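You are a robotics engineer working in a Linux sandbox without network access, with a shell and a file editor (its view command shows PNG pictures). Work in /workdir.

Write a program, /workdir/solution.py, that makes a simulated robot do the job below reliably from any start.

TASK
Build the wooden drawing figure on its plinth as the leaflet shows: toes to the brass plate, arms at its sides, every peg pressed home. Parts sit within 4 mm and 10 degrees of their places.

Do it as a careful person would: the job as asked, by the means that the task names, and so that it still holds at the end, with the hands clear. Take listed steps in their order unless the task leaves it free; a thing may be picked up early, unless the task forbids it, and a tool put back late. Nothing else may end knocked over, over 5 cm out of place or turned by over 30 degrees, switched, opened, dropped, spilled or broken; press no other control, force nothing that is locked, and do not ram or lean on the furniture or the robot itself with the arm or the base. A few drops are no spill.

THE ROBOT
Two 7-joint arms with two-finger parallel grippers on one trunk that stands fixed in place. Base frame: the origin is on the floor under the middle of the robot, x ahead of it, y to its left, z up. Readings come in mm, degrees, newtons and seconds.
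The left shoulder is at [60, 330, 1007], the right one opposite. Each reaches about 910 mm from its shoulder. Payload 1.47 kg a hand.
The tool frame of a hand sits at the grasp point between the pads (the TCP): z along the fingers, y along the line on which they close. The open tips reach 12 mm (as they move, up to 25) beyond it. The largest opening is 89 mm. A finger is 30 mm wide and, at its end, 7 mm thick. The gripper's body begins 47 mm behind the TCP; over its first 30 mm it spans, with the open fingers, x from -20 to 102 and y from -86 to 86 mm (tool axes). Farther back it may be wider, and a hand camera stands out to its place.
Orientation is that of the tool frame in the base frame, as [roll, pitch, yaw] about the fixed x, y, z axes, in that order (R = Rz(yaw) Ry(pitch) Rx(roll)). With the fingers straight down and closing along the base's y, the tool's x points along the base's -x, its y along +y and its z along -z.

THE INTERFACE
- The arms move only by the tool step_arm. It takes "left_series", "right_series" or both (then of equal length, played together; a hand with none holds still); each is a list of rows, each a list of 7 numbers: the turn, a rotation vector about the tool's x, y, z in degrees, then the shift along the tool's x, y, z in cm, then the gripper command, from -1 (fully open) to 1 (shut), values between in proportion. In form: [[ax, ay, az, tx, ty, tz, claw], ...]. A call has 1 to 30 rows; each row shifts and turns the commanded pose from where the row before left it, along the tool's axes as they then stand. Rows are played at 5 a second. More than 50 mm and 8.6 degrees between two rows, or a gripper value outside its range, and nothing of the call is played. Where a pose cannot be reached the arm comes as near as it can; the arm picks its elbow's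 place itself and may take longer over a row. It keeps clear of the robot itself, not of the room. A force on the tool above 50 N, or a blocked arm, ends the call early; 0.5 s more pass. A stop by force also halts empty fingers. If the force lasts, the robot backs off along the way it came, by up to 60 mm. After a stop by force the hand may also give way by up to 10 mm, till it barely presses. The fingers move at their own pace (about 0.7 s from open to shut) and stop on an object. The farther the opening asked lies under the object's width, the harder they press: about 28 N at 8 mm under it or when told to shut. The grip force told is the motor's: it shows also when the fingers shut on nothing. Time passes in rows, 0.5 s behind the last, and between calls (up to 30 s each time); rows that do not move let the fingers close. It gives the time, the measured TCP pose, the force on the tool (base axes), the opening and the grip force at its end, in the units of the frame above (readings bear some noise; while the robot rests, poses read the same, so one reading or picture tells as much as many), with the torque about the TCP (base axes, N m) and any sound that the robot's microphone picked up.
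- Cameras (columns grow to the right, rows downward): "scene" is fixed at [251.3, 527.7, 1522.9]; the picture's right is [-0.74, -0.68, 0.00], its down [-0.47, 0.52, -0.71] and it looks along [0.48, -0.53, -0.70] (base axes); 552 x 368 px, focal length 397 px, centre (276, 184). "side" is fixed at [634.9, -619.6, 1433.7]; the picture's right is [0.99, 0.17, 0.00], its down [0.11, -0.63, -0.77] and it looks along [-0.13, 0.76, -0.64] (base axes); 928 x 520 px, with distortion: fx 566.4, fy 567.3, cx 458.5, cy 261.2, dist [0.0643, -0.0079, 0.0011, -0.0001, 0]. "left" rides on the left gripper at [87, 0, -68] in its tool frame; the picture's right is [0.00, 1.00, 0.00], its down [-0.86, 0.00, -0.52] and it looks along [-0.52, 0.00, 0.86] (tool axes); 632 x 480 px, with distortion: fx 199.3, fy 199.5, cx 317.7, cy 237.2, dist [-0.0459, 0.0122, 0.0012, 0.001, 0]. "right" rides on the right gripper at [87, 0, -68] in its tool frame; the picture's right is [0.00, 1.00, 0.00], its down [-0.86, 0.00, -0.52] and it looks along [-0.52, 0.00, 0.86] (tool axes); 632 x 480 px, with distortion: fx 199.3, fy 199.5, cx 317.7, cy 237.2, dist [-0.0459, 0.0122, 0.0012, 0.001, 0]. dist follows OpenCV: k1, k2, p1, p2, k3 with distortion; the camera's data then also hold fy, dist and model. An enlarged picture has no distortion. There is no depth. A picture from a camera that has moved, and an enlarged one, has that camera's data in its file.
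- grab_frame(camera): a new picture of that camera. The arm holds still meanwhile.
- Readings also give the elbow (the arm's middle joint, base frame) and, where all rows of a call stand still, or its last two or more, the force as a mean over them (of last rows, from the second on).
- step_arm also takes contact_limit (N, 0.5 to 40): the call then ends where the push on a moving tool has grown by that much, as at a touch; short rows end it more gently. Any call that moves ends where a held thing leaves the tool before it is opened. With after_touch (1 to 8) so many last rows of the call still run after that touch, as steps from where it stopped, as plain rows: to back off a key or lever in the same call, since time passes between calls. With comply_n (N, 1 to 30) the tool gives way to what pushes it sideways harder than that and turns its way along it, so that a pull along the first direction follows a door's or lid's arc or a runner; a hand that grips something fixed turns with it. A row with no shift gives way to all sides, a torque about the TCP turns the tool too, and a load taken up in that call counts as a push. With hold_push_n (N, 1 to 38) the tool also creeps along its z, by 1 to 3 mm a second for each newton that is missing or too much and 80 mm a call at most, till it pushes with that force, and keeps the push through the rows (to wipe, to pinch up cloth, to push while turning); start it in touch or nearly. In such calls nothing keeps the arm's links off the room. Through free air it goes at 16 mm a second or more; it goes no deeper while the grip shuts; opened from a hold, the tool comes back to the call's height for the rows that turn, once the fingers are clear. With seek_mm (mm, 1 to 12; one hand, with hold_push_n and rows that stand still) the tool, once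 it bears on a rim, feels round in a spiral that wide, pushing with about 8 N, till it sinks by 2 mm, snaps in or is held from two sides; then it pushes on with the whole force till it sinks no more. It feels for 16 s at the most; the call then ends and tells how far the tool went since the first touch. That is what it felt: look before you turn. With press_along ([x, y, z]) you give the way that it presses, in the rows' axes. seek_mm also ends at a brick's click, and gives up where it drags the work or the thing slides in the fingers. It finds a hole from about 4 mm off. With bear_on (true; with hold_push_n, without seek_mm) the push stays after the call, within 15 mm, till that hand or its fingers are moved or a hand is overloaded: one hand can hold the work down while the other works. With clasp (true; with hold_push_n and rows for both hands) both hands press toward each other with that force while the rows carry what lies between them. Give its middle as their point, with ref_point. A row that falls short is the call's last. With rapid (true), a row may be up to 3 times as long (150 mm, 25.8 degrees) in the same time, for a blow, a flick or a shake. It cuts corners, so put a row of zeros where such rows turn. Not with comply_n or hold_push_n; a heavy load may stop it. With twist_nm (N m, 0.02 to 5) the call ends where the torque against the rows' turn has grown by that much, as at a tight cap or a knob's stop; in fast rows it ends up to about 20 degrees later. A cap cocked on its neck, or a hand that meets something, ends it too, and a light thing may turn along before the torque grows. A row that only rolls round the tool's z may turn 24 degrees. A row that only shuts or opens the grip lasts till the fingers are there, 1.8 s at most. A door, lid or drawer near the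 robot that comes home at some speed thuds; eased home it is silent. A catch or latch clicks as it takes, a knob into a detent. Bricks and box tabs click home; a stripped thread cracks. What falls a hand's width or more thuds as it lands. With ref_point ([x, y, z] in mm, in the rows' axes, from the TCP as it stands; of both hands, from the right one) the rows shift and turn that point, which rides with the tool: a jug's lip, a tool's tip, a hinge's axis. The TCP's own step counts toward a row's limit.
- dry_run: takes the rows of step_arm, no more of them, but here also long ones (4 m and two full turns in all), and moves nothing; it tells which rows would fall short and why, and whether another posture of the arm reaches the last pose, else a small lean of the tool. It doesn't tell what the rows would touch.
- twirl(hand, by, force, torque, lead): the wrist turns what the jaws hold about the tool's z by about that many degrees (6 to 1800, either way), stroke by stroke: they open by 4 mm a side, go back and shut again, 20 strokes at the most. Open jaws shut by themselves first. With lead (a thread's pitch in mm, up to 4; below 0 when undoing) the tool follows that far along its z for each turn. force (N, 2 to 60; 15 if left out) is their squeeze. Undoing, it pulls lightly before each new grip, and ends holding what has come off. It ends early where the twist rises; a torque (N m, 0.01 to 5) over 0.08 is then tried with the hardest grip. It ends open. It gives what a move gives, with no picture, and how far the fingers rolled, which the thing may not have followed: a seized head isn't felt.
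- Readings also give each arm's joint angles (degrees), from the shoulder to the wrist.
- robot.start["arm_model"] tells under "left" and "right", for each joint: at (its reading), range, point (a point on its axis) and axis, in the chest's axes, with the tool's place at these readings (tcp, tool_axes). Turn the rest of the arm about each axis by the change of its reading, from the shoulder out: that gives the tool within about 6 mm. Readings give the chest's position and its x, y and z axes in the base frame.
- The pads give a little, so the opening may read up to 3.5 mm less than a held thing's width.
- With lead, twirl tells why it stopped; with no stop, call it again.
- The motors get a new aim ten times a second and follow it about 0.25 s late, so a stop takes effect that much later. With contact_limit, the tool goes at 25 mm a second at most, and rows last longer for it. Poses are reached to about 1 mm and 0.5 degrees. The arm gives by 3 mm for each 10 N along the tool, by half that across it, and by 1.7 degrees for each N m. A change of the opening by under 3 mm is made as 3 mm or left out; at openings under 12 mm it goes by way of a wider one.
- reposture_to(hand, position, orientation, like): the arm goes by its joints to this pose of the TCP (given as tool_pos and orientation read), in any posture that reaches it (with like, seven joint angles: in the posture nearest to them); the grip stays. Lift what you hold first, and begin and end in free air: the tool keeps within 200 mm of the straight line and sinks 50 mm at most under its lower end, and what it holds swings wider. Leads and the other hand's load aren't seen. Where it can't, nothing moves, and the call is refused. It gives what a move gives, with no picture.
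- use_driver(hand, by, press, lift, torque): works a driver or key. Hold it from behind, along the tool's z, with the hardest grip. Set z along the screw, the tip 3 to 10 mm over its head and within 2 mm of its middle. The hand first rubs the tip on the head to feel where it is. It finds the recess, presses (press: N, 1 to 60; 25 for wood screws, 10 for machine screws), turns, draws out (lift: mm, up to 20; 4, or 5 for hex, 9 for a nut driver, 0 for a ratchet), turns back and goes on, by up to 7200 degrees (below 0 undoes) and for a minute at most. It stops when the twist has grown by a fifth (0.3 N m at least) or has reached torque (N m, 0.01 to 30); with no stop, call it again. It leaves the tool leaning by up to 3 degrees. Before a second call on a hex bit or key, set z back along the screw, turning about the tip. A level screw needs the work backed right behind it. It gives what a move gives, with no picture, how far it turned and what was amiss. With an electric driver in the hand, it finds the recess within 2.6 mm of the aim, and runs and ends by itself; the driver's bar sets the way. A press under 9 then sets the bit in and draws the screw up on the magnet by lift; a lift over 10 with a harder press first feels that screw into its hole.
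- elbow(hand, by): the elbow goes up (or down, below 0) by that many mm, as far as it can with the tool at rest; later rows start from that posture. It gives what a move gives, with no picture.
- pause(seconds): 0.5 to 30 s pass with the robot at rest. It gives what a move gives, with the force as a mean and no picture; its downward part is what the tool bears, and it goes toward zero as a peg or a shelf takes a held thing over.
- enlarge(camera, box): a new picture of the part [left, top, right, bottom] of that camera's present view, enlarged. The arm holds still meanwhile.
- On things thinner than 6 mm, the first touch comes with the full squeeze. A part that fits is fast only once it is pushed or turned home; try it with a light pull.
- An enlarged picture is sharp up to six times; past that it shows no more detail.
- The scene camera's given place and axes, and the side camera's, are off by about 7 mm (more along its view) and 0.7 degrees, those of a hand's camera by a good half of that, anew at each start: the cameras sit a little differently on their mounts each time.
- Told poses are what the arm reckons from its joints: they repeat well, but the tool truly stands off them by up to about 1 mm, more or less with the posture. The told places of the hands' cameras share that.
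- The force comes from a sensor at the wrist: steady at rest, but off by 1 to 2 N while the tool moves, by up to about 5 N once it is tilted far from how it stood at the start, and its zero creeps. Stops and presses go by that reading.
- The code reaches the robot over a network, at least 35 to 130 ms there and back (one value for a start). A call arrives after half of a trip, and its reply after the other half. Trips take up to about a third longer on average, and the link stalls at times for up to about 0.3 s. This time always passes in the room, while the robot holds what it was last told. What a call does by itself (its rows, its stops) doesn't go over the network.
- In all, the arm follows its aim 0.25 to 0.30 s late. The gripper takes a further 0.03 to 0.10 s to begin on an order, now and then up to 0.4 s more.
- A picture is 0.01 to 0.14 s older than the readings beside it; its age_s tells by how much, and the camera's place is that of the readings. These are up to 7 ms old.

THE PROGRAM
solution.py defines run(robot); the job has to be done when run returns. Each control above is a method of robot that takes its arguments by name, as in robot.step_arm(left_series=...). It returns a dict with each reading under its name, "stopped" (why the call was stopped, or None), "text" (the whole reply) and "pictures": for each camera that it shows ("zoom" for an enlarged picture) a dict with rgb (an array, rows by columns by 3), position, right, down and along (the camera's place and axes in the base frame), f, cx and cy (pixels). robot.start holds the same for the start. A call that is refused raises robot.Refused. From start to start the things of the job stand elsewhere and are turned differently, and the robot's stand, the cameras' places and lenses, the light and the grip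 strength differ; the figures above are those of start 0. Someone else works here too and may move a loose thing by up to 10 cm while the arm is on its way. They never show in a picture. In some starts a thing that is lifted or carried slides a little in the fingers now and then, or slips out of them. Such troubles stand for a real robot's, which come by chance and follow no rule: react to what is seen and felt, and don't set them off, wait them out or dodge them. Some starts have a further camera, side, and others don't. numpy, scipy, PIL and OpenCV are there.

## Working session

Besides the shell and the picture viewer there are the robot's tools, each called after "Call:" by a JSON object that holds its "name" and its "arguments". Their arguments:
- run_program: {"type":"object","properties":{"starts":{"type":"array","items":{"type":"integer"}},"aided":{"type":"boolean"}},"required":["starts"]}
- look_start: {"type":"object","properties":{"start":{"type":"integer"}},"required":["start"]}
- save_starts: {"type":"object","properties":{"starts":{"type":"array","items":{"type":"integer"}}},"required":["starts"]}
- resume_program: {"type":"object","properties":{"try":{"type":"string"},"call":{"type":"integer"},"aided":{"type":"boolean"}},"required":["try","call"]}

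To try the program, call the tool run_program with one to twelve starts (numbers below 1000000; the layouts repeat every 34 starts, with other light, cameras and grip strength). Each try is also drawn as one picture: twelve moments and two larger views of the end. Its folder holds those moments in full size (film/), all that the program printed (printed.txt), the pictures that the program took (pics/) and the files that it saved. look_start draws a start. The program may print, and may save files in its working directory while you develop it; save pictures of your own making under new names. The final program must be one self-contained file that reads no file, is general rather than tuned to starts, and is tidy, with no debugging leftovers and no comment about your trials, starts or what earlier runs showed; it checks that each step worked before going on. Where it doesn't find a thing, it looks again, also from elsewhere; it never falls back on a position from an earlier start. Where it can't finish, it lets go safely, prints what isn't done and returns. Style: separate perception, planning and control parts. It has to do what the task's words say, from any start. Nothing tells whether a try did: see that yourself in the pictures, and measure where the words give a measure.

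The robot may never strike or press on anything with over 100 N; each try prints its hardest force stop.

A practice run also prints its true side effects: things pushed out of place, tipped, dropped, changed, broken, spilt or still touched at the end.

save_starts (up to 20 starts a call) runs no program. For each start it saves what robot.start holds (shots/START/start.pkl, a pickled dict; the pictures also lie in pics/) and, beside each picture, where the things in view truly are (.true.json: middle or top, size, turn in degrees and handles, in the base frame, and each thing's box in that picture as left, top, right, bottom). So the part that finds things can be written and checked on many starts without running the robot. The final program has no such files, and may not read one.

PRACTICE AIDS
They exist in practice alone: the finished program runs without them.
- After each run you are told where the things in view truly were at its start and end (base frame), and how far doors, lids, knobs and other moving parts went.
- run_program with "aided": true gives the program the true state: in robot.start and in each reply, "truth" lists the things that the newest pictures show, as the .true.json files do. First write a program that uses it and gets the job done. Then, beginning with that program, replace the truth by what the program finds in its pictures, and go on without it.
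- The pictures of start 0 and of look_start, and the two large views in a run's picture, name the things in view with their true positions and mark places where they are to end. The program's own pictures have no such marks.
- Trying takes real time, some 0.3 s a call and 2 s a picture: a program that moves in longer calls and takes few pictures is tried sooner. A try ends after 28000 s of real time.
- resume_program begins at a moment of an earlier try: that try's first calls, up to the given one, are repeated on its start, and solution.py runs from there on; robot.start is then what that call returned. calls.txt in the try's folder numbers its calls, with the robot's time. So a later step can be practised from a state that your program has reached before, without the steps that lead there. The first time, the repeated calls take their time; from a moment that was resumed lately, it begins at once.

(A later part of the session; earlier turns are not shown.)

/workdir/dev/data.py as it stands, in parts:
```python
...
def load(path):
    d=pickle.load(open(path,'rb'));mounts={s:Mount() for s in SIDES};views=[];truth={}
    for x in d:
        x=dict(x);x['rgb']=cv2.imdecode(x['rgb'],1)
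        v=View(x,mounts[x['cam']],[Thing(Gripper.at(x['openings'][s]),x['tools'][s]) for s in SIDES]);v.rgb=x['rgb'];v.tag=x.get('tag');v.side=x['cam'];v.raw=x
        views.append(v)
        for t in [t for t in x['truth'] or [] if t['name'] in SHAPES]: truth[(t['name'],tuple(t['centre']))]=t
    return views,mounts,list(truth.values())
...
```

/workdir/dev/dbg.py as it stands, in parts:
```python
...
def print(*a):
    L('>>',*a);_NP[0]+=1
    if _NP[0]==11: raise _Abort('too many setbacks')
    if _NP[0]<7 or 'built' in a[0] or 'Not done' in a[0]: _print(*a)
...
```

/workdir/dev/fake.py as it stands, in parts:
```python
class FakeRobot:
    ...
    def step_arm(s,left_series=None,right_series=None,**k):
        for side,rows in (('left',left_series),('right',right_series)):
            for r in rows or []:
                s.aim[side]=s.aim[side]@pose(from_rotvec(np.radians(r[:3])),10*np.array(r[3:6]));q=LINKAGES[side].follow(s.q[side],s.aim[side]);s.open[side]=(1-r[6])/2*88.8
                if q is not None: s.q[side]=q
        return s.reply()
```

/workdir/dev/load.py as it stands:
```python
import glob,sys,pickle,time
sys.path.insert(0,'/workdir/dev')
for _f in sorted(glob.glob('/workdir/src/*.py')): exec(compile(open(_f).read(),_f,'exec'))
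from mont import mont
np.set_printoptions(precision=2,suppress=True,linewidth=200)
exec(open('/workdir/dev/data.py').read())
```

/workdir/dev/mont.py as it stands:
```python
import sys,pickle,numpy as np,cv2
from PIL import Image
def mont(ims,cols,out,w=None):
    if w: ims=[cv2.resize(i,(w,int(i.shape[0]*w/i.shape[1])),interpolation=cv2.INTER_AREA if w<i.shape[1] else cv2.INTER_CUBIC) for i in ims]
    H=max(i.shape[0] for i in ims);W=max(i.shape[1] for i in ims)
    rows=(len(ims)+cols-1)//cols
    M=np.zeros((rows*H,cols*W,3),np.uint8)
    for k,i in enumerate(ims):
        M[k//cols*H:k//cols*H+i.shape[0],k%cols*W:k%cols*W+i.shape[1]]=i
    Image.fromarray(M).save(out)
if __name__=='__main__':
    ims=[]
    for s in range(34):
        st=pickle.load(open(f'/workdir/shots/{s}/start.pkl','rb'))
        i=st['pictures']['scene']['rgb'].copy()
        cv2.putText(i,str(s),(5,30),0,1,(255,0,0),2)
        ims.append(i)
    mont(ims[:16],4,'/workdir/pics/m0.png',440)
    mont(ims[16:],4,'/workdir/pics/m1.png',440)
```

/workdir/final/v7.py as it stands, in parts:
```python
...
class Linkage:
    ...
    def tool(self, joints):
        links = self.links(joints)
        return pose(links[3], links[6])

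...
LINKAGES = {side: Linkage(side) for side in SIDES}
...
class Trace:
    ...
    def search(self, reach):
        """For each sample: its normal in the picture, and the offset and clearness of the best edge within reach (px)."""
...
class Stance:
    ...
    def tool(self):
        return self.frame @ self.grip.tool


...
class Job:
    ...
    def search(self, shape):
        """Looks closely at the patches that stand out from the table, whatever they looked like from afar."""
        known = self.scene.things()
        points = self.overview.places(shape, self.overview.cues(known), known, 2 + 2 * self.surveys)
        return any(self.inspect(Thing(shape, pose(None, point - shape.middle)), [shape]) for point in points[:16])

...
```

```bash
cd /workdir; cat src/60_space.py; python3 - <<'EOF'
exec(open('/workdir/dev/load.py').read())
K=LINKAGES['left']
for q in ([-63.4,32.3,52.4,117.5,16.5,60.9,-86.4],[-60.6,32,51.4,117.4,18.5,59.6,-75.3],[-56.3,31.8,50.,116.9,21.7,56.8,-53.8]): print(K.tool(np.array(q))[:3,3].round())
EOF
```

```text
# ======================================================================================================================
# PLANNING
# ======================================================================================================================

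# What may stand on the table before it has been seen.
UNSEEN = [Thing(Shape("unseen", [block(300, half_y, 0, height)], spacing=100), seat(x + 300, y, TABLE))
          for x, y, half_y, height in ((400, 0, 500, 100), (520, 0, 500, 180), (780, 200, 300, 270))]


class Relief:
    """The height of all that stands on the table, seen from above in cells of 1 mm."""

    CORNER, SIZE, COARSE = np.array([200, -700]), (850, 1400), 5

    def __init__(self, things):
        self.heights = np.full(self.SIZE, TABLE, np.float32)
        self.heights[970 - self.CORNER[0]:] = 1010  # the furniture behind the table
        self._grown = {}
        for thing in things:
            for hull in thing.shape.hulls:
                self._add(hull, thing.pose)

    def _add(self, hull, frame):
        corners = place(frame, hull.corners)[:, :2] - self.CORNER
        low = np.clip(corners.min(0).astype(int) - 1, 0, self.SIZE)
        high = np.clip(corners.max(0).astype(int) + 3, 0, self.SIZE)
        cells = np.stack(np.meshgrid(*map(np.arange, low, high), indexing="ij"), -1) + self.CORNER
        origins = place(inverse(frame), np.dstack([cells, np.zeros(cells.shape[:2])]))
        bottom, top = hull.span(origins, frame[2, :3], 0.2)
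        window = self.heights[low[0]:high[0], low[1]:high[1]]
        np.maximum(window, np.where(top > bottom, top, 0), out=window, casting="unsafe")

    def headroom(self, points, margin):
        """How high each point is over all that lies within a margin beside it."""
        cell = 1 if margin < 10 else self.COARSE
        if margin not in self._grown:
            pooled = cv2.dilate(self.heights, np.ones((cell, cell), np.uint8))[::cell, ::cell]
            offsets = np.arange(-int(margin / cell), int(margin / cell) + 1) * cell
            self._grown[margin] = cv2.dilate(pooled, (np.hypot(*np.meshgrid(offsets, offsets)) <= margin).astype(np.uint8))
        heights = self._grown[margin]
        rows, columns = (np.clip((points[..., n] - self.CORNER[n]) / cell + 0.5, 0, heights.shape[n] - 1).astype(np.int32)
                         for n in (0, 1))
        return points[..., 2] - heights[rows, columns]


def awkwardness(side, joints):
    """A cost for postures: low for a high elbow and for joints that are far from their ends."""
    linkage = LINKAGES[side]
    elbow = linkage.links(joints)[4]
    return ((1300 - elbow[..., 2]) / 120 + (joints[..., 0] / 110) ** 2 + (joints[..., 2] / 90) ** 2
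            + 0.4 * (joints[..., 4] / 90) ** 2 + (np.maximum(0, 40 - linkage.slack(joints)) / 14) ** 2
            + (np.maximum(0, 58 - joints[..., 3]) / 12) ** 2 + (np.maximum(0, 42 - joints[..., 3]) / 4) ** 2
            + (np.maximum(0, joints[..., 5] - 110) / 12) ** 2)


class Space:
    """Where one arm is free to be, given the things on the table, the other arm and what the hand carries."""

    BERTH = 22  # kept around the hand on its way through the air
    GAP = 35  # kept to the other arm
    FOLD = 163  # the most that the elbow is bent
    POST = np.array([30.0, 0.0])

    def __init__(self, side, relief, other_joints=None, opening=FULL_OPENING, load=None):
        self.side, self.linkage, self.relief = side, LINKAGES[side], relief
        self.other_balls = None if other_joints is None else LINKAGES[other(side)].balls(other_joints)
        self.hand = np.concatenate([Gripper.at(opening).coarse] + ([] if load is None else [load]))
        self.gap = self.GAP

    def _arm_room(self, joints):
        """The room to spare between the links and each of: the table, the trunk, the own arm and the other arm."""
        balls, radii = self.linkage.balls(joints), Linkage.RADII
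        links, sizes = balls[..., 3:10, :], radii[3:10]
        rooms = [(self.relief.headroom(links, 60) - sizes - 8).min(-1), (self.relief.headroom(links, 85) - sizes / 2).min(-1),
                 (np.linalg.norm(balls[..., 2:, :2] - self.POST, axis=-1) - radii[2:] - 70).min(-1),
                 gaps(balls[..., 8:, :], radii[8:], balls[..., :4, :], radii[:4]).min((-1, -2)),
                 gaps(balls[..., 11:, :], radii[11:], balls[..., 4:7, :], radii[4:7]).min((-1, -2)),
                 3 * (self.FOLD - joints[..., 3])]
        if self.other_balls is not None:
            rooms.append(gaps(balls, radii, self.other_balls, radii).min((-1, -2)) - self.gap)
        return np.stack(rooms, -1)

    def _room(self, joints):
        """The same, and that between the hand and the table."""
        *_, tool, _, _, tcp = self.linkage.links(joints)
        points = tcp[..., None, :] + self.hand @ np.swapaxes(tool, -1, -2)
        below = self.relief.headroom(points, self.BERTH).min(-1, keepdims=True) - self.BERTH + 5
        return np.concatenate([self._arm_room(joints), below], -1)

    def arm_clear(self, joints):
        return (self._arm_room(joints) > 0).all(-1)

    def rise_needed(self, tool):
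        """How far the hand has to go up from a pose to be in free air."""
        return max(0.0, self.BERTH + 3 - self.relief.headroom(place(tool, self.hand), self.BERTH + 5).min())

    def within_reach(self, target):
        return np.linalg.norm(place(target, -Linkage.HAND[2] * Z) - self.linkage.shoulder) < 720

    def effort(self, target):
        """The cost of the best posture for a tool pose; infinite where there is none."""
        joints = self.linkage.postures(target, step=7.0) if self.within_reach(target) else []
        return awkwardness(self.side, joints[self.arm_clear(joints)]).min(initial=np.inf) if len(joints) else np.inf

    def posture(self, target, near=None, rise=0.0):
        """The best posture for a tool pose, as it stands a given height over the pose, and its cost."""
        joints = self.linkage.postures(target)
        joints = joints[self.arm_clear(joints)]
        costs = awkwardness(self.side, joints)
        if near is not None:
            costs = costs + (((joints - near) / [90, 90, 90, 120, 150, 150, 200]) ** 2).sum(-1)
        for n in np.argsort(costs)[:6:2]:
            above = self.linkage.follow(joints[n], shifted(target, rise * Z)) if rise else joints[n]
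            if above is not None and self.arm_clear(above) and np.abs(above - joints[n]).max() < 30 + rise / 3:
                return above, costs[n]
        return None, np.inf

    def passable(self, a, b):
        """Whether the straight line between two postures is free. Where room lacks at an end, it has to grow from there."""
        count = int(np.abs((b - a) * [1, 1, 1, 1, 0.6, 0.6, 0.3]).max() / 1.5) + 2
        room = self._room(np.linspace(a, b, count + 1))
        least = np.minimum(np.maximum.accumulate(room), np.maximum.accumulate(room[::-1])[::-1]) - 3
        return (room > np.minimum(least, 0)).all()

    def route(self, start, goal, random):
        """Postures to pass through on straight lines in joint space; None where no way is found."""
        if self._room(goal).min() < -self.gap:
            return None
        if self.passable(start, goal):
            return [goal]
        trees = [[start]], [[goal]]
        for attempt in range(600):
            grown, far = trees[attempt % 2], trees[1 - attempt % 2]
            branch = grown[random.integers(len(grown)) if attempt > 40 else 0]
            if attempt % 4 < 2:
                shift = random.normal(0, 50, 3) + (-40, 0, 90)
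                node = self.linkage.follow(branch[-1], shifted(self.linkage.tool(branch[-1]), shift))
            else:
                node = branch[-1] + (far[0][0] - branch[-1]) * random.uniform(0, 0.6) + random.normal(0, 15, 7)
            free = node is not None and self.linkage.slack(node) >= 8 and self._room(node).min() >= 0
            if not (free and self.passable(branch[-1], node)):
                continue
            grown.append(branch + [node])
            for twig in (far[0], far[-1]):
                if self.passable(node, twig[-1]):
                    path = grown[-1] + twig[::-1]
                    return self._straightened(path[::-1] if attempt % 2 else path)
        return None

    def _straightened(self, path):
        result, here = [], 0
        while here < len(path) - 1:
            here = next(n for n in range(len(path) - 1, here, -1) if n == here + 1 or self.passable(path[here], path[n]))
            result.append(path[here])
        return result


def gaps(a, a_radii, b, b_radii):
    return np.linalg.norm(a[..., :, None, :] - b[..., None, :, :], axis=-1) - a_radii[:, None] - b_radii
[514. 320. 843.]
[521. 305. 844.]
[536. 281. 845.]
```

```bash
cd /workdir; cat > solution.py <<'EOF'
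def run(robot):
    print(robot.start.get("stopped"))
EOF
```

```text
(no output)
```

Call:
{"name": "resume_program", "arguments": {"try": "070_start5001", "call": 1183, "aided": true}}

```text
start 5001: the program ran to its end; ended at 1545 s after 0 calls; force stops 1, the hardest at 50 N; side effects: none; picture: runs/072_start5001/film.png
truly, at the start (base frame, mm): figure plinth middle [603.0, 95.0, 749.0], turned 86.0 degrees; wooden pelvis middle [592.0, -55.0, 770.0], turned -74.0 degrees; wooden arm middle [658.0, -46.0, 840.0], turned 106.0 degrees; wooden arm middle [675.0, -103.0, 840.0], turned -74.0 degrees; wooden foot middle [556.0, 320.0, 764.0], turned -90.0 degrees; wooden shin middle [510.0, 358.0, 749.0], turned 166.0 degrees; wooden thigh middle [670.0, 320.0, 786.0], turned -90.0 degrees; wooden foot middle [697.0, 381.0, 749.0], turned 40.0 degrees; wooden shin middle [520.0, 194.0, 749.0], turned -155.0 degrees; wooden thigh middle [615.0, 240.0, 786.0], turned -90.0 degrees; waist ball middle [532.0, -56.0, 763.0], turned -74.0 degrees; wooden chest piece middle [616.0, -136.0, 784.0], turned -74.0 degrees; wooden neck middle [547.0, -109.0, 760.0], turned -74.0 degrees; wooden head middle [563.0, -162.0, 771.0], turned -74.0 degrees; trunk board middle [603.0, -93.0, 821.0], turned -74.0 degrees
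truly, at the end (base frame, mm): figure plinth middle [603.0, 95.0, 749.0], turned 86.0 degrees; wooden pelvis middle [603.0, 95.0, 923.0], turned -94.0 degrees; wooden arm middle [606.0, 125.0, 956.0], turned 86.0 degrees; wooden arm middle [601.0, 66.0, 956.0], turned -95.0 degrees; wooden foot middle [615.0, 110.0, 765.0], turned 85.0 degrees; wooden shin middle [605.0, 111.0, 808.0], turned 102.0 degrees; wooden thigh middle [602.0, 79.0, 873.0], turned -155.0 degrees; wooden foot middle [613.0, 79.0, 765.0], turned 86.0 degrees; wooden shin middle [602.0, 79.0, 808.0], turned 72.0 degrees; wooden thigh middle [605.0, 111.0, 873.0], turned -124.0 degrees; waist ball middle [603.0, 95.0, 950.0], turned -33.0 degrees; wooden chest piece middle [603.0, 95.0, 991.0], turned -94.0 degrees; wooden neck middle [603.0, 95.0, 1022.0], turned -56.0 degrees; wooden head middle [603.0, 95.0, 1048.0], turned -34.0 degrees
None
```

```bash
cd /workdir; ls runs | tail -2; ls runs/$(ls runs | tail -1)
```

```text
071_start5012
072_start5001
calls.txt
film
film.png
printed.txt
solution.py
```

Call:
{"name": "resume_program", "arguments": {"try": "070_start5001", "call": 610, "aided": true}}

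```text
start 5001: the program ran to its end; ended at 805 s after 0 calls; force stops 0; side effects: none; picture: runs/073_start5001/film.png
truly, at the start (base frame, mm): figure plinth middle [603.0, 95.0, 749.0], turned 86.0 degrees; wooden pelvis middle [592.0, -55.0, 770.0], turned -74.0 degrees; wooden arm middle [658.0, -46.0, 840.0], turned 106.0 degrees; wooden arm middle [675.0, -103.0, 840.0], turned -74.0 degrees; wooden foot middle [556.0, 320.0, 764.0], turned -90.0 degrees; wooden shin middle [510.0, 358.0, 749.0], turned 166.0 degrees; wooden thigh middle [670.0, 320.0, 786.0], turned -90.0 degrees; wooden foot middle [697.0, 381.0, 749.0], turned 40.0 degrees; wooden shin middle [520.0, 194.0, 749.0], turned -155.0 degrees; wooden thigh middle [615.0, 240.0, 786.0], turned -90.0 degrees; waist ball middle [532.0, -56.0, 763.0], turned -74.0 degrees; wooden chest piece middle [616.0, -136.0, 784.0], turned -74.0 degrees; wooden neck middle [547.0, -109.0, 760.0], turned -74.0 degrees; wooden head middle [563.0, -162.0, 771.0], turned -74.0 degrees; trunk board middle [603.0, -93.0, 821.0], turned -74.0 degrees
truly, at the end (base frame, mm): figure plinth middle [603.0, 95.0, 749.0], turned 86.0 degrees; wooden pelvis middle [592.0, -55.0, 770.0], turned -74.0 degrees; wooden arm middle [658.0, -46.0, 840.0], turned 106.0 degrees; wooden arm middle [675.0, -103.0, 840.0], turned -74.0 degrees; wooden foot middle [615.0, 110.0, 765.0], turned 85.0 degrees; wooden shin middle [605.0, 111.0, 808.0], turned 102.0 degrees; wooden thigh middle [602.0, 79.0, 873.0], turned -155.0 degrees; wooden foot middle [613.0, 79.0, 765.0], turned 86.0 degrees; wooden shin middle [602.0, 79.0, 808.0], turned 72.0 degrees; wooden thigh middle [605.0, 111.0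, 873.0], turned -124.0 degrees; waist ball middle [532.0, -56.0, 763.0], turned -74.0 degrees; wooden chest piece middle [616.0, -136.0, 784.0], turned -74.0 degrees; wooden neck middle [547.0, -109.0, 760.0], turned -74.0 degrees; wooden head middle [563.0, -162.0, 771.0], turned -74.0 degrees; trunk board middle [603.0, -93.0, 821.0], turned -74.0 degrees; leg board middle [615.0, 280.0, 748.0], turned -90.0 degrees
None
```

Call:
{"name": "resume_program", "arguments": {"try": "070_start5001", "call": 881, "aided": true}}

```text
start 5001: the program ran to its end; ended at 1158 s after 0 calls; force stops 0; side effects: fig neck is still touched; picture: runs/074_start5001/film.png
truly, at the start (base frame, mm): figure plinth middle [603.0, 95.0, 749.0], turned 86.0 degrees; wooden pelvis middle [592.0, -55.0, 770.0], turned -74.0 degrees; wooden arm middle [658.0, -46.0, 840.0], turned 106.0 degrees; wooden arm middle [675.0, -103.0, 840.0], turned -74.0 degrees; wooden foot middle [556.0, 320.0, 764.0], turned -90.0 degrees; wooden shin middle [510.0, 358.0, 749.0], turned 166.0 degrees; wooden thigh middle [670.0, 320.0, 786.0], turned -90.0 degrees; wooden foot middle [697.0, 381.0, 749.0], turned 40.0 degrees; wooden shin middle [520.0, 194.0, 749.0], turned -155.0 degrees; wooden thigh middle [615.0, 240.0, 786.0], turned -90.0 degrees; waist ball middle [532.0, -56.0, 763.0], turned -74.0 degrees; wooden chest piece middle [616.0, -136.0, 784.0], turned -74.0 degrees; wooden neck middle [547.0, -109.0, 760.0], turned -74.0 degrees; wooden head middle [563.0, -162.0, 771.0], turned -74.0 degrees; trunk board middle [603.0, -93.0, 821.0], turned -74.0 degrees
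truly, at the end (base frame, mm): figure plinth middle [603.0, 95.0, 749.0], turned 86.0 degrees; wooden pelvis middle [603.0, 95.0, 923.0], turned -95.0 degrees; wooden arm middle [658.0, -46.0, 840.0], turned 106.0 degrees; wooden arm middle [675.0, -103.0, 840.0], turned -74.0 degrees; wooden foot middle [615.0, 110.0, 765.0], turned 85.0 degrees; wooden shin middle [605.0, 111.0, 808.0], turned 102.0 degrees; wooden thigh middle [602.0, 79.0, 873.0], turned -155.0 degrees; wooden foot middle [613.0, 79.0, 765.0], turned 86.0 degrees; wooden shin middle [602.0, 79.0, 808.0], turned 72.0 degrees; wooden thigh middle [605.0, 111.0, 873.0], turned -124.0 degrees; waist ball middle [603.0, 95.0, 950.0], turned -32.0 degrees; wooden chest piece middle [603.0, 95.0, 991.0], turned -94.0 degrees; wooden neck middle [603.0, 95.0, 1025.0], turned -71.0 degrees; wooden head middle [563.0, -162.0, 771.0], turned -74.0 degrees; trunk board middle [603.0, -93.0, 821.0], turned -74.0 degrees; leg board middle [615.0, 280.0, 748.0], turned -90.0 degrees
None
```

Call:
{"name": "resume_program", "arguments": {"try": "070_start5001", "call": 1152, "aided": true}}

```text
start 5001: the program ran to its end; ended at 1499 s after 0 calls; force stops 0; side effects: fig head is still touched; picture: runs/075_start5001/film.png
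truly, at the start (base frame, mm): figure plinth middle [603.0, 95.0, 749.0], turned 86.0 degrees; wooden pelvis middle [592.0, -55.0, 770.0], turned -74.0 degrees; wooden arm middle [658.0, -46.0, 840.0], turned 106.0 degrees; wooden arm middle [675.0, -103.0, 840.0], turned -74.0 degrees; wooden foot middle [556.0, 320.0, 764.0], turned -90.0 degrees; wooden shin middle [510.0, 358.0, 749.0], turned 166.0 degrees; wooden thigh middle [670.0, 320.0, 786.0], turned -90.0 degrees; wooden foot middle [697.0, 381.0, 749.0], turned 40.0 degrees; wooden shin middle [520.0, 194.0, 749.0], turned -155.0 degrees; wooden thigh middle [615.0, 240.0, 786.0], turned -90.0 degrees; waist ball middle [532.0, -56.0, 763.0], turned -74.0 degrees; wooden chest piece middle [616.0, -136.0, 784.0], turned -74.0 degrees; wooden neck middle [547.0, -109.0, 760.0], turned -74.0 degrees; wooden head middle [563.0, -162.0, 771.0], turned -74.0 degrees; trunk board middle [603.0, -93.0, 821.0], turned -74.0 degrees
truly, at the end (base frame, mm): figure plinth middle [603.0, 95.0, 749.0], turned 86.0 degrees; wooden pelvis middle [603.0, 95.0, 923.0], turned -95.0 degrees; wooden arm middle [606.0, 125.0, 956.0], turned 85.0 degrees; wooden arm middle [601.0, 65.0, 956.0], turned -94.0 degrees; wooden foot middle [615.0, 110.0, 765.0], turned 85.0 degrees; wooden shin middle [605.0, 111.0, 808.0], turned 102.0 degrees; wooden thigh middle [602.0, 79.0, 873.0], turned -155.0 degrees; wooden foot middle [613.0, 79.0, 765.0], turned 86.0 degrees; wooden shin middle [602.0, 79.0, 808.0], turned 72.0 degrees; wooden thigh middle [605.0, 111.0, 873.0], turned -124.0 degrees; waist ball middle [603.0, 95.0, 950.0], turned -32.0 degrees; wooden chest piece middle [603.0, 95.0, 991.0], turned -95.0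 degrees; wooden neck middle [604.0, 95.0, 1023.0], turned -74.0 degrees; wooden head middle [604.0, 95.0, 1071.0], turned -34.0 degrees; leg board middle [615.0, 280.0, 748.0], turned -90.0 degrees; figure leaflet middle [832.0, 280.0, 873.0], turned -90.0 degrees
None
```

```bash
cd /workdir; sed -n '874,890p;1150,1170p' runs/070_start5001/calls.txt | tr '\n' ';'; cat > solution.py <<'EOF'
def run(robot):
    print([l for l in robot.start["text"].splitlines() if any(k in l for k in ("heard","stopped","ft_force","tool_pos","opening"))])
EOF
```

```text
874 1149.3 s reposture_to;875 1150.1 s step_arm;876 1150.2 s enlarge;877 1152.1 s step_arm;878 1153.1 s step_arm;879 1155.0 s step_arm;880 1156.0 s step_arm;881 1157.8 s step_arm;882 1158.9 s step_arm;883 1159.9 s step_arm;884 1161.0 s step_arm;885 1162.4 s step_arm;886 1163.4 s step_arm;887 1164.8 s step_arm;888 1164.8 s enlarge;889 1164.9 s enlarge;890 1169.8 s step_arm;1150 1504.2 s reposture_to;1151 1505.8 s step_arm;1152 1505.9 s enlarge;1153 1508.0 s step_arm;1154 1509.0 s step_arm;1155 1510.9 s step_arm;1156 1512.0 s step_arm;1157 1513.0 s step_arm;1158 1514.0 s step_arm;1159 1515.2 s step_arm;1160 1516.6 s step_arm;1161 1517.6 s step_arm;1162 1518.7 s step_arm;1163 1519.7 s step_arm;1164 1520.7 s step_arm;1165 1522.2 s step_arm;1166 1523.2 s step_arm;1167 1524.7 s step_arm;1168 1524.8 s enlarge;1169 1524.9 s enlarge;1170 1526.7 s reposture_to;
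```

Call:
{"name": "resume_program", "arguments": {"try": "070_start5001", "call": 882, "aided": true}}

```text
start 5001: the program ran to its end; ended at 1159 s after 0 calls; force stops 0; side effects: fig neck is still touched; picture: runs/076_start5001/film.png
truly, at the start (base frame, mm): figure plinth middle [603.0, 95.0, 749.0], turned 86.0 degrees; wooden pelvis middle [592.0, -55.0, 770.0], turned -74.0 degrees; wooden arm middle [658.0, -46.0, 840.0], turned 106.0 degrees; wooden arm middle [675.0, -103.0, 840.0], turned -74.0 degrees; wooden foot middle [556.0, 320.0, 764.0], turned -90.0 degrees; wooden shin middle [510.0, 358.0, 749.0], turned 166.0 degrees; wooden thigh middle [670.0, 320.0, 786.0], turned -90.0 degrees; wooden foot middle [697.0, 381.0, 749.0], turned 40.0 degrees; wooden shin middle [520.0, 194.0, 749.0], turned -155.0 degrees; wooden thigh middle [615.0, 240.0, 786.0], turned -90.0 degrees; waist ball middle [532.0, -56.0, 763.0], turned -74.0 degrees; wooden chest piece middle [616.0, -136.0, 784.0], turned -74.0 degrees; wooden neck middle [547.0, -109.0, 760.0], turned -74.0 degrees; wooden head middle [563.0, -162.0, 771.0], turned -74.0 degrees; trunk board middle [603.0, -93.0, 821.0], turned -74.0 degrees
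truly, at the end (base frame, mm): figure plinth middle [603.0, 95.0, 749.0], turned 86.0 degrees; wooden pelvis middle [603.0, 96.0, 923.0], turned -95.0 degrees; wooden arm middle [658.0, -46.0, 840.0], turned 106.0 degrees; wooden arm middle [675.0, -103.0, 840.0], turned -74.0 degrees; wooden foot middle [615.0, 110.0, 765.0], turned 85.0 degrees; wooden shin middle [605.0, 111.0, 808.0], turned 102.0 degrees; wooden thigh middle [602.0, 80.0, 873.0], turned -155.0 degrees; wooden foot middle [613.0, 79.0, 765.0], turned 86.0 degrees; wooden shin middle [602.0, 79.0, 808.0], turned 72.0 degrees; wooden thigh middle [604.0, 112.0, 873.0], turned -124.0 degrees; waist ball middle [603.0, 96.0, 950.0], turned -32.0 degrees; wooden chest piece middle [603.0, 96.0, 991.0], turned -94.0 degrees; wooden neck middle [603.0, 95.0, 1023.0], turned -71.0 degrees; wooden head middle [563.0, -162.0, 771.0], turned -74.0 degrees; trunk board middle [603.0, -93.0, 821.0], turned -74.0 degrees; leg board middle [615.0, 280.0, 748.0], turned -90.0 degrees
['left_tool_pos: [602.9, 95.6, 1049.1]', 'left_ft_force: [0.4, -0.1, 3.3]', 'left_opening: 13.1', 'right_tool_pos: [504.9, 48.2, 1015.0]', 'right_ft_force: [-0.2, 0.5, 0.2]', 'right_opening: 38.3']
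```

Call:
{"name": "resume_program", "arguments": {"try": "070_start5001", "call": 884, "aided": true}}

```text
start 5001: the program ran to its end; ended at 1161 s after 0 calls; force stops 0; side effects: fig neck is still touched; picture: runs/077_start5001/film.png
truly, at the start (base frame, mm): figure plinth middle [603.0, 95.0, 749.0], turned 86.0 degrees; wooden pelvis middle [592.0, -55.0, 770.0], turned -74.0 degrees; wooden arm middle [658.0, -46.0, 840.0], turned 106.0 degrees; wooden arm middle [675.0, -103.0, 840.0], turned -74.0 degrees; wooden foot middle [556.0, 320.0, 764.0], turned -90.0 degrees; wooden shin middle [510.0, 358.0, 749.0], turned 166.0 degrees; wooden thigh middle [670.0, 320.0, 786.0], turned -90.0 degrees; wooden foot middle [697.0, 381.0, 749.0], turned 40.0 degrees; wooden shin middle [520.0, 194.0, 749.0], turned -155.0 degrees; wooden thigh middle [615.0, 240.0, 786.0], turned -90.0 degrees; waist ball middle [532.0, -56.0, 763.0], turned -74.0 degrees; wooden chest piece middle [616.0, -136.0, 784.0], turned -74.0 degrees; wooden neck middle [547.0, -109.0, 760.0], turned -74.0 degrees; wooden head middle [563.0, -162.0, 771.0], turned -74.0 degrees; trunk board middle [603.0, -93.0, 821.0], turned -74.0 degrees
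truly, at the end (base frame, mm): figure plinth middle [603.0, 95.0, 749.0], turned 86.0 degrees; wooden pelvis middle [603.0, 95.0, 923.0], turned -95.0 degrees; wooden arm middle [658.0, -46.0, 840.0], turned 106.0 degrees; wooden arm middle [675.0, -103.0, 840.0], turned -74.0 degrees; wooden foot middle [615.0, 110.0, 765.0], turned 85.0 degrees; wooden shin middle [605.0, 111.0, 808.0], turned 102.0 degrees; wooden thigh middle [602.0, 79.0, 873.0], turned -155.0 degrees; wooden foot middle [613.0, 79.0, 765.0], turned 86.0 degrees; wooden shin middle [602.0, 79.0, 808.0], turned 72.0 degrees; wooden thigh middle [604.0, 111.0, 873.0], turned -124.0 degrees; waist ball middle [603.0, 95.0, 950.0], turned -32.0 degrees; wooden chest piece middle [603.0, 95.0, 991.0], turned -94.0 degrees; wooden neck middle [603.0, 95.0, 1023.0], turned -71.0 degrees; wooden head middle [563.0, -162.0, 771.0], turned -74.0 degrees; trunk board middle [603.0, -93.0, 821.0], turned -74.0 degrees; leg board middle [615.0, 280.0, 748.0], turned -90.0 degrees
['left_tool_pos: [602.9, 95.2, 1048.5]', 'left_ft_force: [0.5, 0.2, 12.8]', 'left_opening: 13.1', 'right_tool_pos: [504.7, 48.2, 1015.0]', 'right_ft_force: [-0.4, 0.4, 0.6]', 'right_opening: 38.3']
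```

Call:
{"name": "resume_program", "arguments": {"try": "070_start5001", "call": 885, "aided": true}}

```text
start 5001: the program ran to its end; ended at 1162 s after 0 calls; force stops 0; side effects: fig neck is still touched; picture: runs/078_start5001/film.png
truly, at the start (base frame, mm): figure plinth middle [603.0, 95.0, 749.0], turned 86.0 degrees; wooden pelvis middle [592.0, -55.0, 770.0], turned -74.0 degrees; wooden arm middle [658.0, -46.0, 840.0], turned 106.0 degrees; wooden arm middle [675.0, -103.0, 840.0], turned -74.0 degrees; wooden foot middle [556.0, 320.0, 764.0], turned -90.0 degrees; wooden shin middle [510.0, 358.0, 749.0], turned 166.0 degrees; wooden thigh middle [670.0, 320.0, 786.0], turned -90.0 degrees; wooden foot middle [697.0, 381.0, 749.0], turned 40.0 degrees; wooden shin middle [520.0, 194.0, 749.0], turned -155.0 degrees; wooden thigh middle [615.0, 240.0, 786.0], turned -90.0 degrees; waist ball middle [532.0, -56.0, 763.0], turned -74.0 degrees; wooden chest piece middle [616.0, -136.0, 784.0], turned -74.0 degrees; wooden neck middle [547.0, -109.0, 760.0], turned -74.0 degrees; wooden head middle [563.0, -162.0, 771.0], turned -74.0 degrees; trunk board middle [603.0, -93.0, 821.0], turned -74.0 degrees
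truly, at the end (base frame, mm): figure plinth middle [603.0, 95.0, 749.0], turned 86.0 degrees; wooden pelvis middle [603.0, 96.0, 923.0], turned -95.0 degrees; wooden arm middle [658.0, -46.0, 840.0], turned 106.0 degrees; wooden arm middle [675.0, -103.0, 840.0], turned -74.0 degrees; wooden foot middle [615.0, 110.0, 765.0], turned 85.0 degrees; wooden shin middle [605.0, 111.0, 808.0], turned 102.0 degrees; wooden thigh middle [602.0, 79.0, 873.0], turned -155.0 degrees; wooden foot middle [613.0, 79.0, 765.0], turned 86.0 degrees; wooden shin middle [602.0, 79.0, 808.0], turned 72.0 degrees; wooden thigh middle [605.0, 111.0, 873.0], turned -124.0 degrees; waist ball middle [603.0, 96.0, 950.0], turned -32.0 degrees; wooden chest piece middle [603.0, 96.0, 991.0], turned -94.0 degrees; wooden neck middle [603.0, 95.0, 1023.0], turned -71.0 degrees; wooden head middle [563.0, -162.0, 771.0], turned -74.0 degrees; trunk board middle [603.0, -93.0, 821.0], turned -74.0 degrees; leg board middle [615.0, 280.0, 748.0], turned -90.0 degrees
['left_tool_pos: [603.1, 95.6, 1049.4]', 'left_ft_force: [0.5, -0.1, 0.7]', 'left_opening: 13.1', 'right_tool_pos: [504.9, 48.3, 1014.9]', 'right_ft_force: [-0.3, 0.3, 0.3]', 'right_opening: 38.3']
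```

Call:
{"name": "resume_program", "arguments": {"try": "070_start5001", "call": 887, "aided": true}}

```text
start 5001: the program ran to its end; ended at 1165 s after 0 calls; force stops 0; side effects: none; picture: runs/079_start5001/film.png
truly, at the start (base frame, mm): figure plinth middle [603.0, 95.0, 749.0], turned 86.0 degrees; wooden pelvis middle [592.0, -55.0, 770.0], turned -74.0 degrees; wooden arm middle [658.0, -46.0, 840.0], turned 106.0 degrees; wooden arm middle [675.0, -103.0, 840.0], turned -74.0 degrees; wooden foot middle [556.0, 320.0, 764.0], turned -90.0 degrees; wooden shin middle [510.0, 358.0, 749.0], turned 166.0 degrees; wooden thigh middle [670.0, 320.0, 786.0], turned -90.0 degrees; wooden foot middle [697.0, 381.0, 749.0], turned 40.0 degrees; wooden shin middle [520.0, 194.0, 749.0], turned -155.0 degrees; wooden thigh middle [615.0, 240.0, 786.0], turned -90.0 degrees; waist ball middle [532.0, -56.0, 763.0], turned -74.0 degrees; wooden chest piece middle [616.0, -136.0, 784.0], turned -74.0 degrees; wooden neck middle [547.0, -109.0, 760.0], turned -74.0 degrees; wooden head middle [563.0, -162.0, 771.0], turned -74.0 degrees; trunk board middle [603.0, -93.0, 821.0], turned -74.0 degrees
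truly, at the end (base frame, mm): figure plinth middle [603.0, 95.0, 749.0], turned 86.0 degrees; wooden pelvis middle [603.0, 95.0, 923.0], turned -95.0 degrees; wooden arm middle [658.0, -46.0, 840.0], turned 106.0 degrees; wooden arm middle [675.0, -103.0, 840.0], turned -74.0 degrees; wooden foot middle [615.0, 110.0, 765.0], turned 85.0 degrees; wooden shin middle [605.0, 111.0, 808.0], turned 102.0 degrees; wooden thigh middle [602.0, 79.0, 873.0], turned -155.0 degrees; wooden foot middle [613.0, 79.0, 765.0], turned 86.0 degrees; wooden shin middle [602.0, 79.0, 808.0], turned 72.0 degrees; wooden thigh middle [605.0, 111.0, 873.0], turned -124.0 degrees; waist ball middle [603.0, 95.0, 950.0], turned -32.0 degrees; wooden chest piece middle [603.0, 95.0, 991.0], turned -94.0 degrees; wooden neck middle [604.0, 95.0, 1023.0], turned -74.0 degrees; wooden head middle [563.0, -162.0, 771.0], turned -74.0 degrees; trunk board middle [603.0, -93.0, 821.0], turned -74.0 degrees; leg board middle [615.0, 280.0, 748.0], turned -90.0 degrees
['left_tool_pos: [603.3, 95.7, 1083.2]', 'left_ft_force: [0.5, 0.2, -0.4]', 'left_opening: 19.6', 'right_tool_pos: [504.9, 48.3, 1014.9]', 'right_ft_force: [-0.5, 0.3, 0.4]', 'right_opening: 38.3']
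```

```bash
cd /workdir; cat > solution.py <<'EOF'
def run(robot):
    print([l for l in robot.start["text"].splitlines() if not l.startswith(("right","chest","left_j","left_e"))], [k for k in robot.start if not k.startswith(("left","right"))])
EOF
```

```text
(no output)
```

Call:
{"name": "resume_program", "arguments": {"try": "070_start5001", "call": 884, "aided": true}}

```text
start 5001: the program ran to its end; ended at 1161 s after 0 calls; force stops 0; side effects: fig neck is still touched; picture: runs/080_start5001/film.png
truly, at the start (base frame, mm): figure plinth middle [603.0, 95.0, 749.0], turned 86.0 degrees; wooden pelvis middle [592.0, -55.0, 770.0], turned -74.0 degrees; wooden arm middle [658.0, -46.0, 840.0], turned 106.0 degrees; wooden arm middle [675.0, -103.0, 840.0], turned -74.0 degrees; wooden foot middle [556.0, 320.0, 764.0], turned -90.0 degrees; wooden shin middle [510.0, 358.0, 749.0], turned 166.0 degrees; wooden thigh middle [670.0, 320.0, 786.0], turned -90.0 degrees; wooden foot middle [697.0, 381.0, 749.0], turned 40.0 degrees; wooden shin middle [520.0, 194.0, 749.0], turned -155.0 degrees; wooden thigh middle [615.0, 240.0, 786.0], turned -90.0 degrees; waist ball middle [532.0, -56.0, 763.0], turned -74.0 degrees; wooden chest piece middle [616.0, -136.0, 784.0], turned -74.0 degrees; wooden neck middle [547.0, -109.0, 760.0], turned -74.0 degrees; wooden head middle [563.0, -162.0, 771.0], turned -74.0 degrees; trunk board middle [603.0, -93.0, 821.0], turned -74.0 degrees
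truly, at the end (base frame, mm): figure plinth middle [603.0, 95.0, 749.0], turned 86.0 degrees; wooden pelvis middle [603.0, 95.0, 923.0], turned -95.0 degrees; wooden arm middle [658.0, -46.0, 840.0], turned 106.0 degrees; wooden arm middle [675.0, -103.0, 840.0], turned -74.0 degrees; wooden foot middle [615.0, 110.0, 765.0], turned 85.0 degrees; wooden shin middle [605.0, 111.0, 808.0], turned 102.0 degrees; wooden thigh middle [602.0, 79.0, 873.0], turned -155.0 degrees; wooden foot middle [613.0, 79.0, 765.0], turned 86.0 degrees; wooden shin middle [602.0, 79.0, 808.0], turned 72.0 degrees; wooden thigh middle [604.0, 111.0, 873.0], turned -124.0 degrees; waist ball middle [603.0, 95.0, 950.0], turned -32.0 degrees; wooden chest piece middle [603.0, 95.0, 991.0], turned -94.0 degrees; wooden neck middle [603.0, 95.0, 1023.0], turned -71.0 degrees; wooden head middle [563.0, -162.0, 771.0], turned -74.0 degrees; trunk board middle [603.0, -93.0, 821.0], turned -74.0 degrees; leg board middle [615.0, 280.0, 748.0], turned -90.0 degrees
['time: 1160.8', 'left_tool_pos: [602.9, 95.2, 1048.5]', 'left_orientation: [-179.8, 1.2, -139.0]', 'left_ft_force: [0.5, 0.2, 12.8]', 'left_moment: [-0.04, 0.08, 0.01]', 'left_opening: 13.1', 'left_gripper_force: 27.7', "left joints allow a turn about the tool's z of: [70.0, -300.0]"] ['stopped', 'text', 'time', 'chest position', 'chest axes', 'truth', 'pictures', 'arm_model']
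```

```bash
cd /workdir; python3 - <<'EOF'
import glob,re,collections
for f in sorted(glob.glob('runs/05[5-9]*/log.txt')+glob.glob('runs/071*/log.txt'))[-14:]:
    last=None;out=[]
    for l in open(f):
        if ' press ' in l: last=l.split('press ')[1].split(' lat')[0]
        m=re.search(r'DONE (waist ball|chest|neck|head)',l)
        if m: out.append('  %s: %s'%(m.group(1)[:5],' '.join(last.split()[-5:])))
    print(f[5:18],*out)
EOF
```

```text
056_start3001
058_start3020   waist: 4.2:8 4.2:11 4.1:14 3.1:15* 3.3:1   chest: 3.5:7 3.4:11 3.3:16 2.1:18* 2.1:1   neck: 3.0:6 2.9:9 2.9:12 1.8:15* 2.0:1   head: 2.2:11 2.1:15 1.7:19 -0.7:20 -0.5:1
058_start3054   waist: 3.2:7 3.1:10 3.0:14 1.5:17* 1.6:3   chest: 3.2:10 3.1:14 3.1:18 2.2:20* 2.4:1   neck: 3.3:6 3.0:9 2.8:13 1.9:17* 2.1:1   head: 2.2:8 2.1:13 1.9:18 1.7:23 2.1:3
071_start5001
071_start5012   waist: 3.4:9 3.3:12 3.2:16 2.0:18* 2.2:1   chest: 2.9:8 2.8:13 2.7:16 1.8:18* 1.9:1   neck: 3.6:3 3.5:8 3.4:12 2.2:15* 2.3:2   head: 2.7:5 1.5:8 0.4:10 -3.8:10* -3.8:1
```

```bash
cd /workdir; python3 - <<'EOF'
import glob,re,collections
n=late=0;th=collections.defaultdict(list)
for f in sorted(glob.glob('runs/0[4-7]*/log.txt')):
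    for l in open(f):
        if ' press ' in l and '*' in l:
            tr=l.split('press ')[1].split(' lat')[0].split();n+=1
            if '*' in tr[-1]: late+=1;print(f,l.strip()[:150])
print(n,late)
EOF
cat > solution.py <<'EOF'
def run(robot):
    for i in range(3):
        r=robot.step_arm(left_series=[[0,0,0,0,0,0,1]])
        print(r['left_tool_pos'],r['left_ft_force'],[l for l in r['text'].splitlines() if l.startswith('heard')])
    for i in range(6):
        r=robot.step_arm(left_series=[[0,0,0,0,0,-0.12,1],[0,0,0,0,0,0,1]])
        print(r['left_tool_pos'],r['left_ft_force'],[l for l in r['text'].splitlines() if l.startswith('heard')])
EOF
```

```text
runs/041_start148/log.txt 1996 press 12 2.6:3 1.8:6 0.3:10 -0.8:12 -1.9:-1* lat 0.6 off [-0.3 -1. ]
537 1
```

Call:
{"name": "resume_program", "arguments": {"try": "070_start5001", "call": 884, "aided": true}}

```text
start 5001: the program ran to its end; ended at 1170 s after 9 calls; force stops 0; side effects: fig neck is still touched; picture: runs/081_start5001/film.png
truly, at the start (base frame, mm): figure plinth middle [603.0, 95.0, 749.0], turned 86.0 degrees; wooden pelvis middle [592.0, -55.0, 770.0], turned -74.0 degrees; wooden arm middle [658.0, -46.0, 840.0], turned 106.0 degrees; wooden arm middle [675.0, -103.0, 840.0], turned -74.0 degrees; wooden foot middle [556.0, 320.0, 764.0], turned -90.0 degrees; wooden shin middle [510.0, 358.0, 749.0], turned 166.0 degrees; wooden thigh middle [670.0, 320.0, 786.0], turned -90.0 degrees; wooden foot middle [697.0, 381.0, 749.0], turned 40.0 degrees; wooden shin middle [520.0, 194.0, 749.0], turned -155.0 degrees; wooden thigh middle [615.0, 240.0, 786.0], turned -90.0 degrees; waist ball middle [532.0, -56.0, 763.0], turned -74.0 degrees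; wooden chest piece middle [616.0, -136.0, 784.0], turned -74.0 degrees; wooden neck middle [547.0, -109.0, 760.0], turned -74.0 degrees; wooden head middle [563.0, -162.0, 771.0], turned -74.0 degrees; trunk board middle [603.0, -93.0, 821.0], turned -74.0 degrees
truly, at the end (base frame, mm): figure plinth middle [603.0, 95.0, 749.0], turned 86.0 degrees; wooden pelvis middle [603.0, 96.0, 923.0], turned -95.0 degrees; wooden arm middle [658.0, -46.0, 840.0], turned 106.0 degrees; wooden arm middle [675.0, -103.0, 840.0], turned -74.0 degrees; wooden foot middle [615.0, 110.0, 765.0], turned 85.0 degrees; wooden shin middle [604.0, 111.0, 808.0], turned 102.0 degrees; wooden thigh middle [602.0, 80.0, 873.0], turned -155.0 degrees; wooden foot middle [613.0, 79.0, 765.0], turned 86.0 degrees; wooden shin middle [602.0, 79.0, 808.0], turned 72.0 degrees; wooden thigh middle [604.0, 112.0, 873.0], turned -124.0 degrees; waist ball middle [603.0, 96.0, 950.0], turned -32.0 degrees; wooden chest piece middle [602.0, 96.0, 991.0], turned -94.0 degrees; wooden neck middle [602.0, 96.0, 1023.0], turned -71.0 degrees; wooden head middle [563.0, -162.0, 771.0], turned -74.0 degrees; trunk board middle [603.0, -93.0, 821.0], turned -74.0 degrees; leg board middle [615.0, 280.0, 748.0], turned -90.0 degrees
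[602.9, 95.2, 1048.5] [0.4, 0.2, 12.8] []
[602.9, 95.2, 1048.5] [0.6, 0.2, 12.9] []
[602.9, 95.2, 1048.5] [0.4, 0.3, 12.9] []
[602.6, 95.8, 1048.7] [0.5, -0.2, 10.9] []
[602.2, 95.3, 1048.9] [0.7, 0.1, 9.8] []
[602.4, 95.4, 1049.0] [0.6, -0.1, 8.4] []
[602.5, 95.6, 1049.0] [0.6, -0.2, 7.1] []
[602.4, 95.7, 1049.1] [0.7, -0.3, 5.7] []
[602.3, 95.8, 1049.2] [0.8, -0.4, 4.5] []
```

```bash
cd /workdir; cat > solution.py <<'EOF'
def run(robot):
    print(robot.start['left_tool_pos'],robot.start['left_ft_force'],[l for l in robot.start['text'].splitlines() if l.startswith('heard')])
    def go(d):
        r=robot.step_arm(left_series=[[0,0,0,0,0,d/10,1],[0,0,0,0,0,0,1]])
        t=robot.grab_frame(camera='right')['truth']
        print(r['left_tool_pos'],r['left_ft_force'],[l for l in r['text'].splitlines() if l.startswith('heard')],[a['centre'][2] for a in t if 'neck' in a['name'] or 'chest' in a['name']])
        return r['left_ft_force'][2]
    for i in range(12):
        if go(1.0)>24: break
EOF
```

```text
(no output)
```

Call:
{"name": "resume_program", "arguments": {"try": "070_start5001", "call": 883, "aided": true}}

```text
start 5001: the program ran to its end; ended at 1173 s after 24 calls; force stops 0; side effects: fig neck is still touched; picture: runs/082_start5001/film.png
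truly, at the start (base frame, mm): figure plinth middle [603.0, 95.0, 749.0], turned 86.0 degrees; wooden pelvis middle [592.0, -55.0, 770.0], turned -74.0 degrees; wooden arm middle [658.0, -46.0, 840.0], turned 106.0 degrees; wooden arm middle [675.0, -103.0, 840.0], turned -74.0 degrees; wooden foot middle [556.0, 320.0, 764.0], turned -90.0 degrees; wooden shin middle [510.0, 358.0, 749.0], turned 166.0 degrees; wooden thigh middle [670.0, 320.0, 786.0], turned -90.0 degrees; wooden foot middle [697.0, 381.0, 749.0], turned 40.0 degrees; wooden shin middle [520.0, 194.0, 749.0], turned -155.0 degrees; wooden thigh middle [615.0, 240.0, 786.0], turned -90.0 degrees; waist ball middle [532.0, -56.0, 763.0], turned -74.0 degrees; wooden chest piece middle [616.0, -136.0, 784.0], turned -74.0 degrees; wooden neck middle [547.0, -109.0, 760.0], turned -74.0 degrees; wooden head middle [563.0, -162.0, 771.0], turned -74.0 degrees; trunk board middle [603.0, -93.0, 821.0], turned -74.0 degrees
truly, at the end (base frame, mm): figure plinth middle [603.0, 95.0, 749.0], turned 86.0 degrees; wooden pelvis middle [604.0, 95.0, 923.0], turned -95.0 degrees; wooden arm middle [658.0, -46.0, 840.0], turned 106.0 degrees; wooden arm middle [675.0, -103.0, 840.0], turned -74.0 degrees; wooden foot middle [615.0, 110.0, 765.0], turned 85.0 degrees; wooden shin middle [605.0, 111.0, 808.0], turned 102.0 degrees; wooden thigh middle [602.0, 79.0, 873.0], turned -155.0 degrees; wooden foot middle [613.0, 79.0, 765.0], turned 86.0 degrees; wooden shin middle [602.0, 79.0, 808.0], turned 72.0 degrees; wooden thigh middle [605.0, 111.0, 873.0], turned -124.0 degrees; waist ball middle [604.0, 95.0, 950.0], turned -32.0 degrees; wooden chest piece middle [604.0, 95.0, 991.0], turned -94.0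 degrees; wooden neck middle [604.0, 94.0, 1022.0], turned -71.0 degrees; wooden head middle [563.0, -162.0, 771.0], turned -74.0 degrees; trunk board middle [603.0, -93.0, 821.0], turned -74.0 degrees; leg board middle [615.0, 280.0, 748.0], turned -90.0 degrees
[603.0, 95.7, 1048.9] [0.4, -0.1, 8.2] []
[603.2, 95.6, 1048.8] [0.4, 0.0, 9.4] [] [991.0, 1023.0]
[603.3, 95.3, 1048.7] [0.5, 0.1, 10.7] [] [991.0, 1023.0]
[603.0, 95.2, 1048.8] [0.6, 0.5, 11.7] [] [991.0, 1023.0]
[603.7, 95.1, 1048.6] [0.4, 0.4, 13.0] [] [991.0, 1023.0]
[603.0, 95.1, 1047.9] [0.4, 0.3, 12.9] ['heard: snap'] [991.0, 1022.0]
[603.5, 95.2, 1047.7] [0.3, 0.2, 13.8] [] [991.0, 1022.0]
[603.0, 95.3, 1047.7] [0.2, 0.5, 14.9] [] [991.0, 1022.0]
[603.4, 95.1, 1047.7] [0.2, 0.5, 16.1] [] [991.0, 1022.0]
[603.1, 95.1, 1047.7] [0.3, 0.6, 17.6] [] [991.0, 1022.0]
[603.6, 95.3, 1047.7] [0.2, 0.4, 18.5] [] [991.0, 1022.0]
[603.5, 95.1, 1047.7] [0.1, 0.5, 19.9] [] [991.0, 1022.0]
[603.6, 94.9, 1047.7] [0.2, 0.5, 21.0] [] [991.0, 1022.0]
```

```bash
cd /workdir; cat > solution.py <<'EOF'
def run(robot):
    s=robot.start
    print(s['stopped'],[l for l in s["text"].splitlines() if any(k in l for k in ("heard","stopped","ft_force","tool_pos","opening"))])
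EOF
```

```text
(no output)
```

Call:
{"name": "resume_program", "arguments": {"try": "070_start5001", "call": 1158, "aided": true}}

```text
start 5001: the program ran to its end; ended at 1507 s after 0 calls; force stops 0; side effects: fig head is still touched; picture: runs/083_start5001/film.png
truly, at the start (base frame, mm): figure plinth middle [603.0, 95.0, 749.0], turned 86.0 degrees; wooden pelvis middle [592.0, -55.0, 770.0], turned -74.0 degrees; wooden arm middle [658.0, -46.0, 840.0], turned 106.0 degrees; wooden arm middle [675.0, -103.0, 840.0], turned -74.0 degrees; wooden foot middle [556.0, 320.0, 764.0], turned -90.0 degrees; wooden shin middle [510.0, 358.0, 749.0], turned 166.0 degrees; wooden thigh middle [670.0, 320.0, 786.0], turned -90.0 degrees; wooden foot middle [697.0, 381.0, 749.0], turned 40.0 degrees; wooden shin middle [520.0, 194.0, 749.0], turned -155.0 degrees; wooden thigh middle [615.0, 240.0, 786.0], turned -90.0 degrees; waist ball middle [532.0, -56.0, 763.0], turned -74.0 degrees; wooden chest piece middle [616.0, -136.0, 784.0], turned -74.0 degrees; wooden neck middle [547.0, -109.0, 760.0], turned -74.0 degrees; wooden head middle [563.0, -162.0, 771.0], turned -74.0 degrees; trunk board middle [603.0, -93.0, 821.0], turned -74.0 degrees
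truly, at the end (base frame, mm): figure plinth middle [603.0, 95.0, 749.0], turned 86.0 degrees; wooden pelvis middle [603.0, 95.0, 923.0], turned -95.0 degrees; wooden arm middle [606.0, 125.0, 956.0], turned 85.0 degrees; wooden arm middle [601.0, 66.0, 956.0], turned -94.0 degrees; wooden foot middle [615.0, 110.0, 765.0], turned 85.0 degrees; wooden shin middle [605.0, 111.0, 808.0], turned 102.0 degrees; wooden foot middle [613.0, 79.0, 765.0], turned 86.0 degrees; waist ball middle [603.0, 95.0, 950.0], turned -32.0 degrees; wooden chest piece middle [603.0, 96.0, 991.0], turned -95.0 degrees; wooden neck middle [603.0, 96.0, 1023.0], turned -74.0 degrees; wooden head middle [603.0, 95.0, 1055.0], turned -33.0 degrees; leg board middle [615.0, 280.0, 748.0], turned -90.0 degrees; figure leaflet middle [832.0, 280.0, 873.0], turned -90.0 degrees; trunk board middle [603.0, -93.0, 821.0], turned -74.0 degrees
None ['left_tool_pos: [556.0, 178.6, 995.6]', 'left_ft_force: [-1.3, 1.1, 0.6]', 'left_opening: 0.0', 'right_tool_pos: [597.8, 89.1, 1074.2]', 'right_ft_force: [-0.6, 0.4, 8.5]', 'right_opening: 27.5']
```

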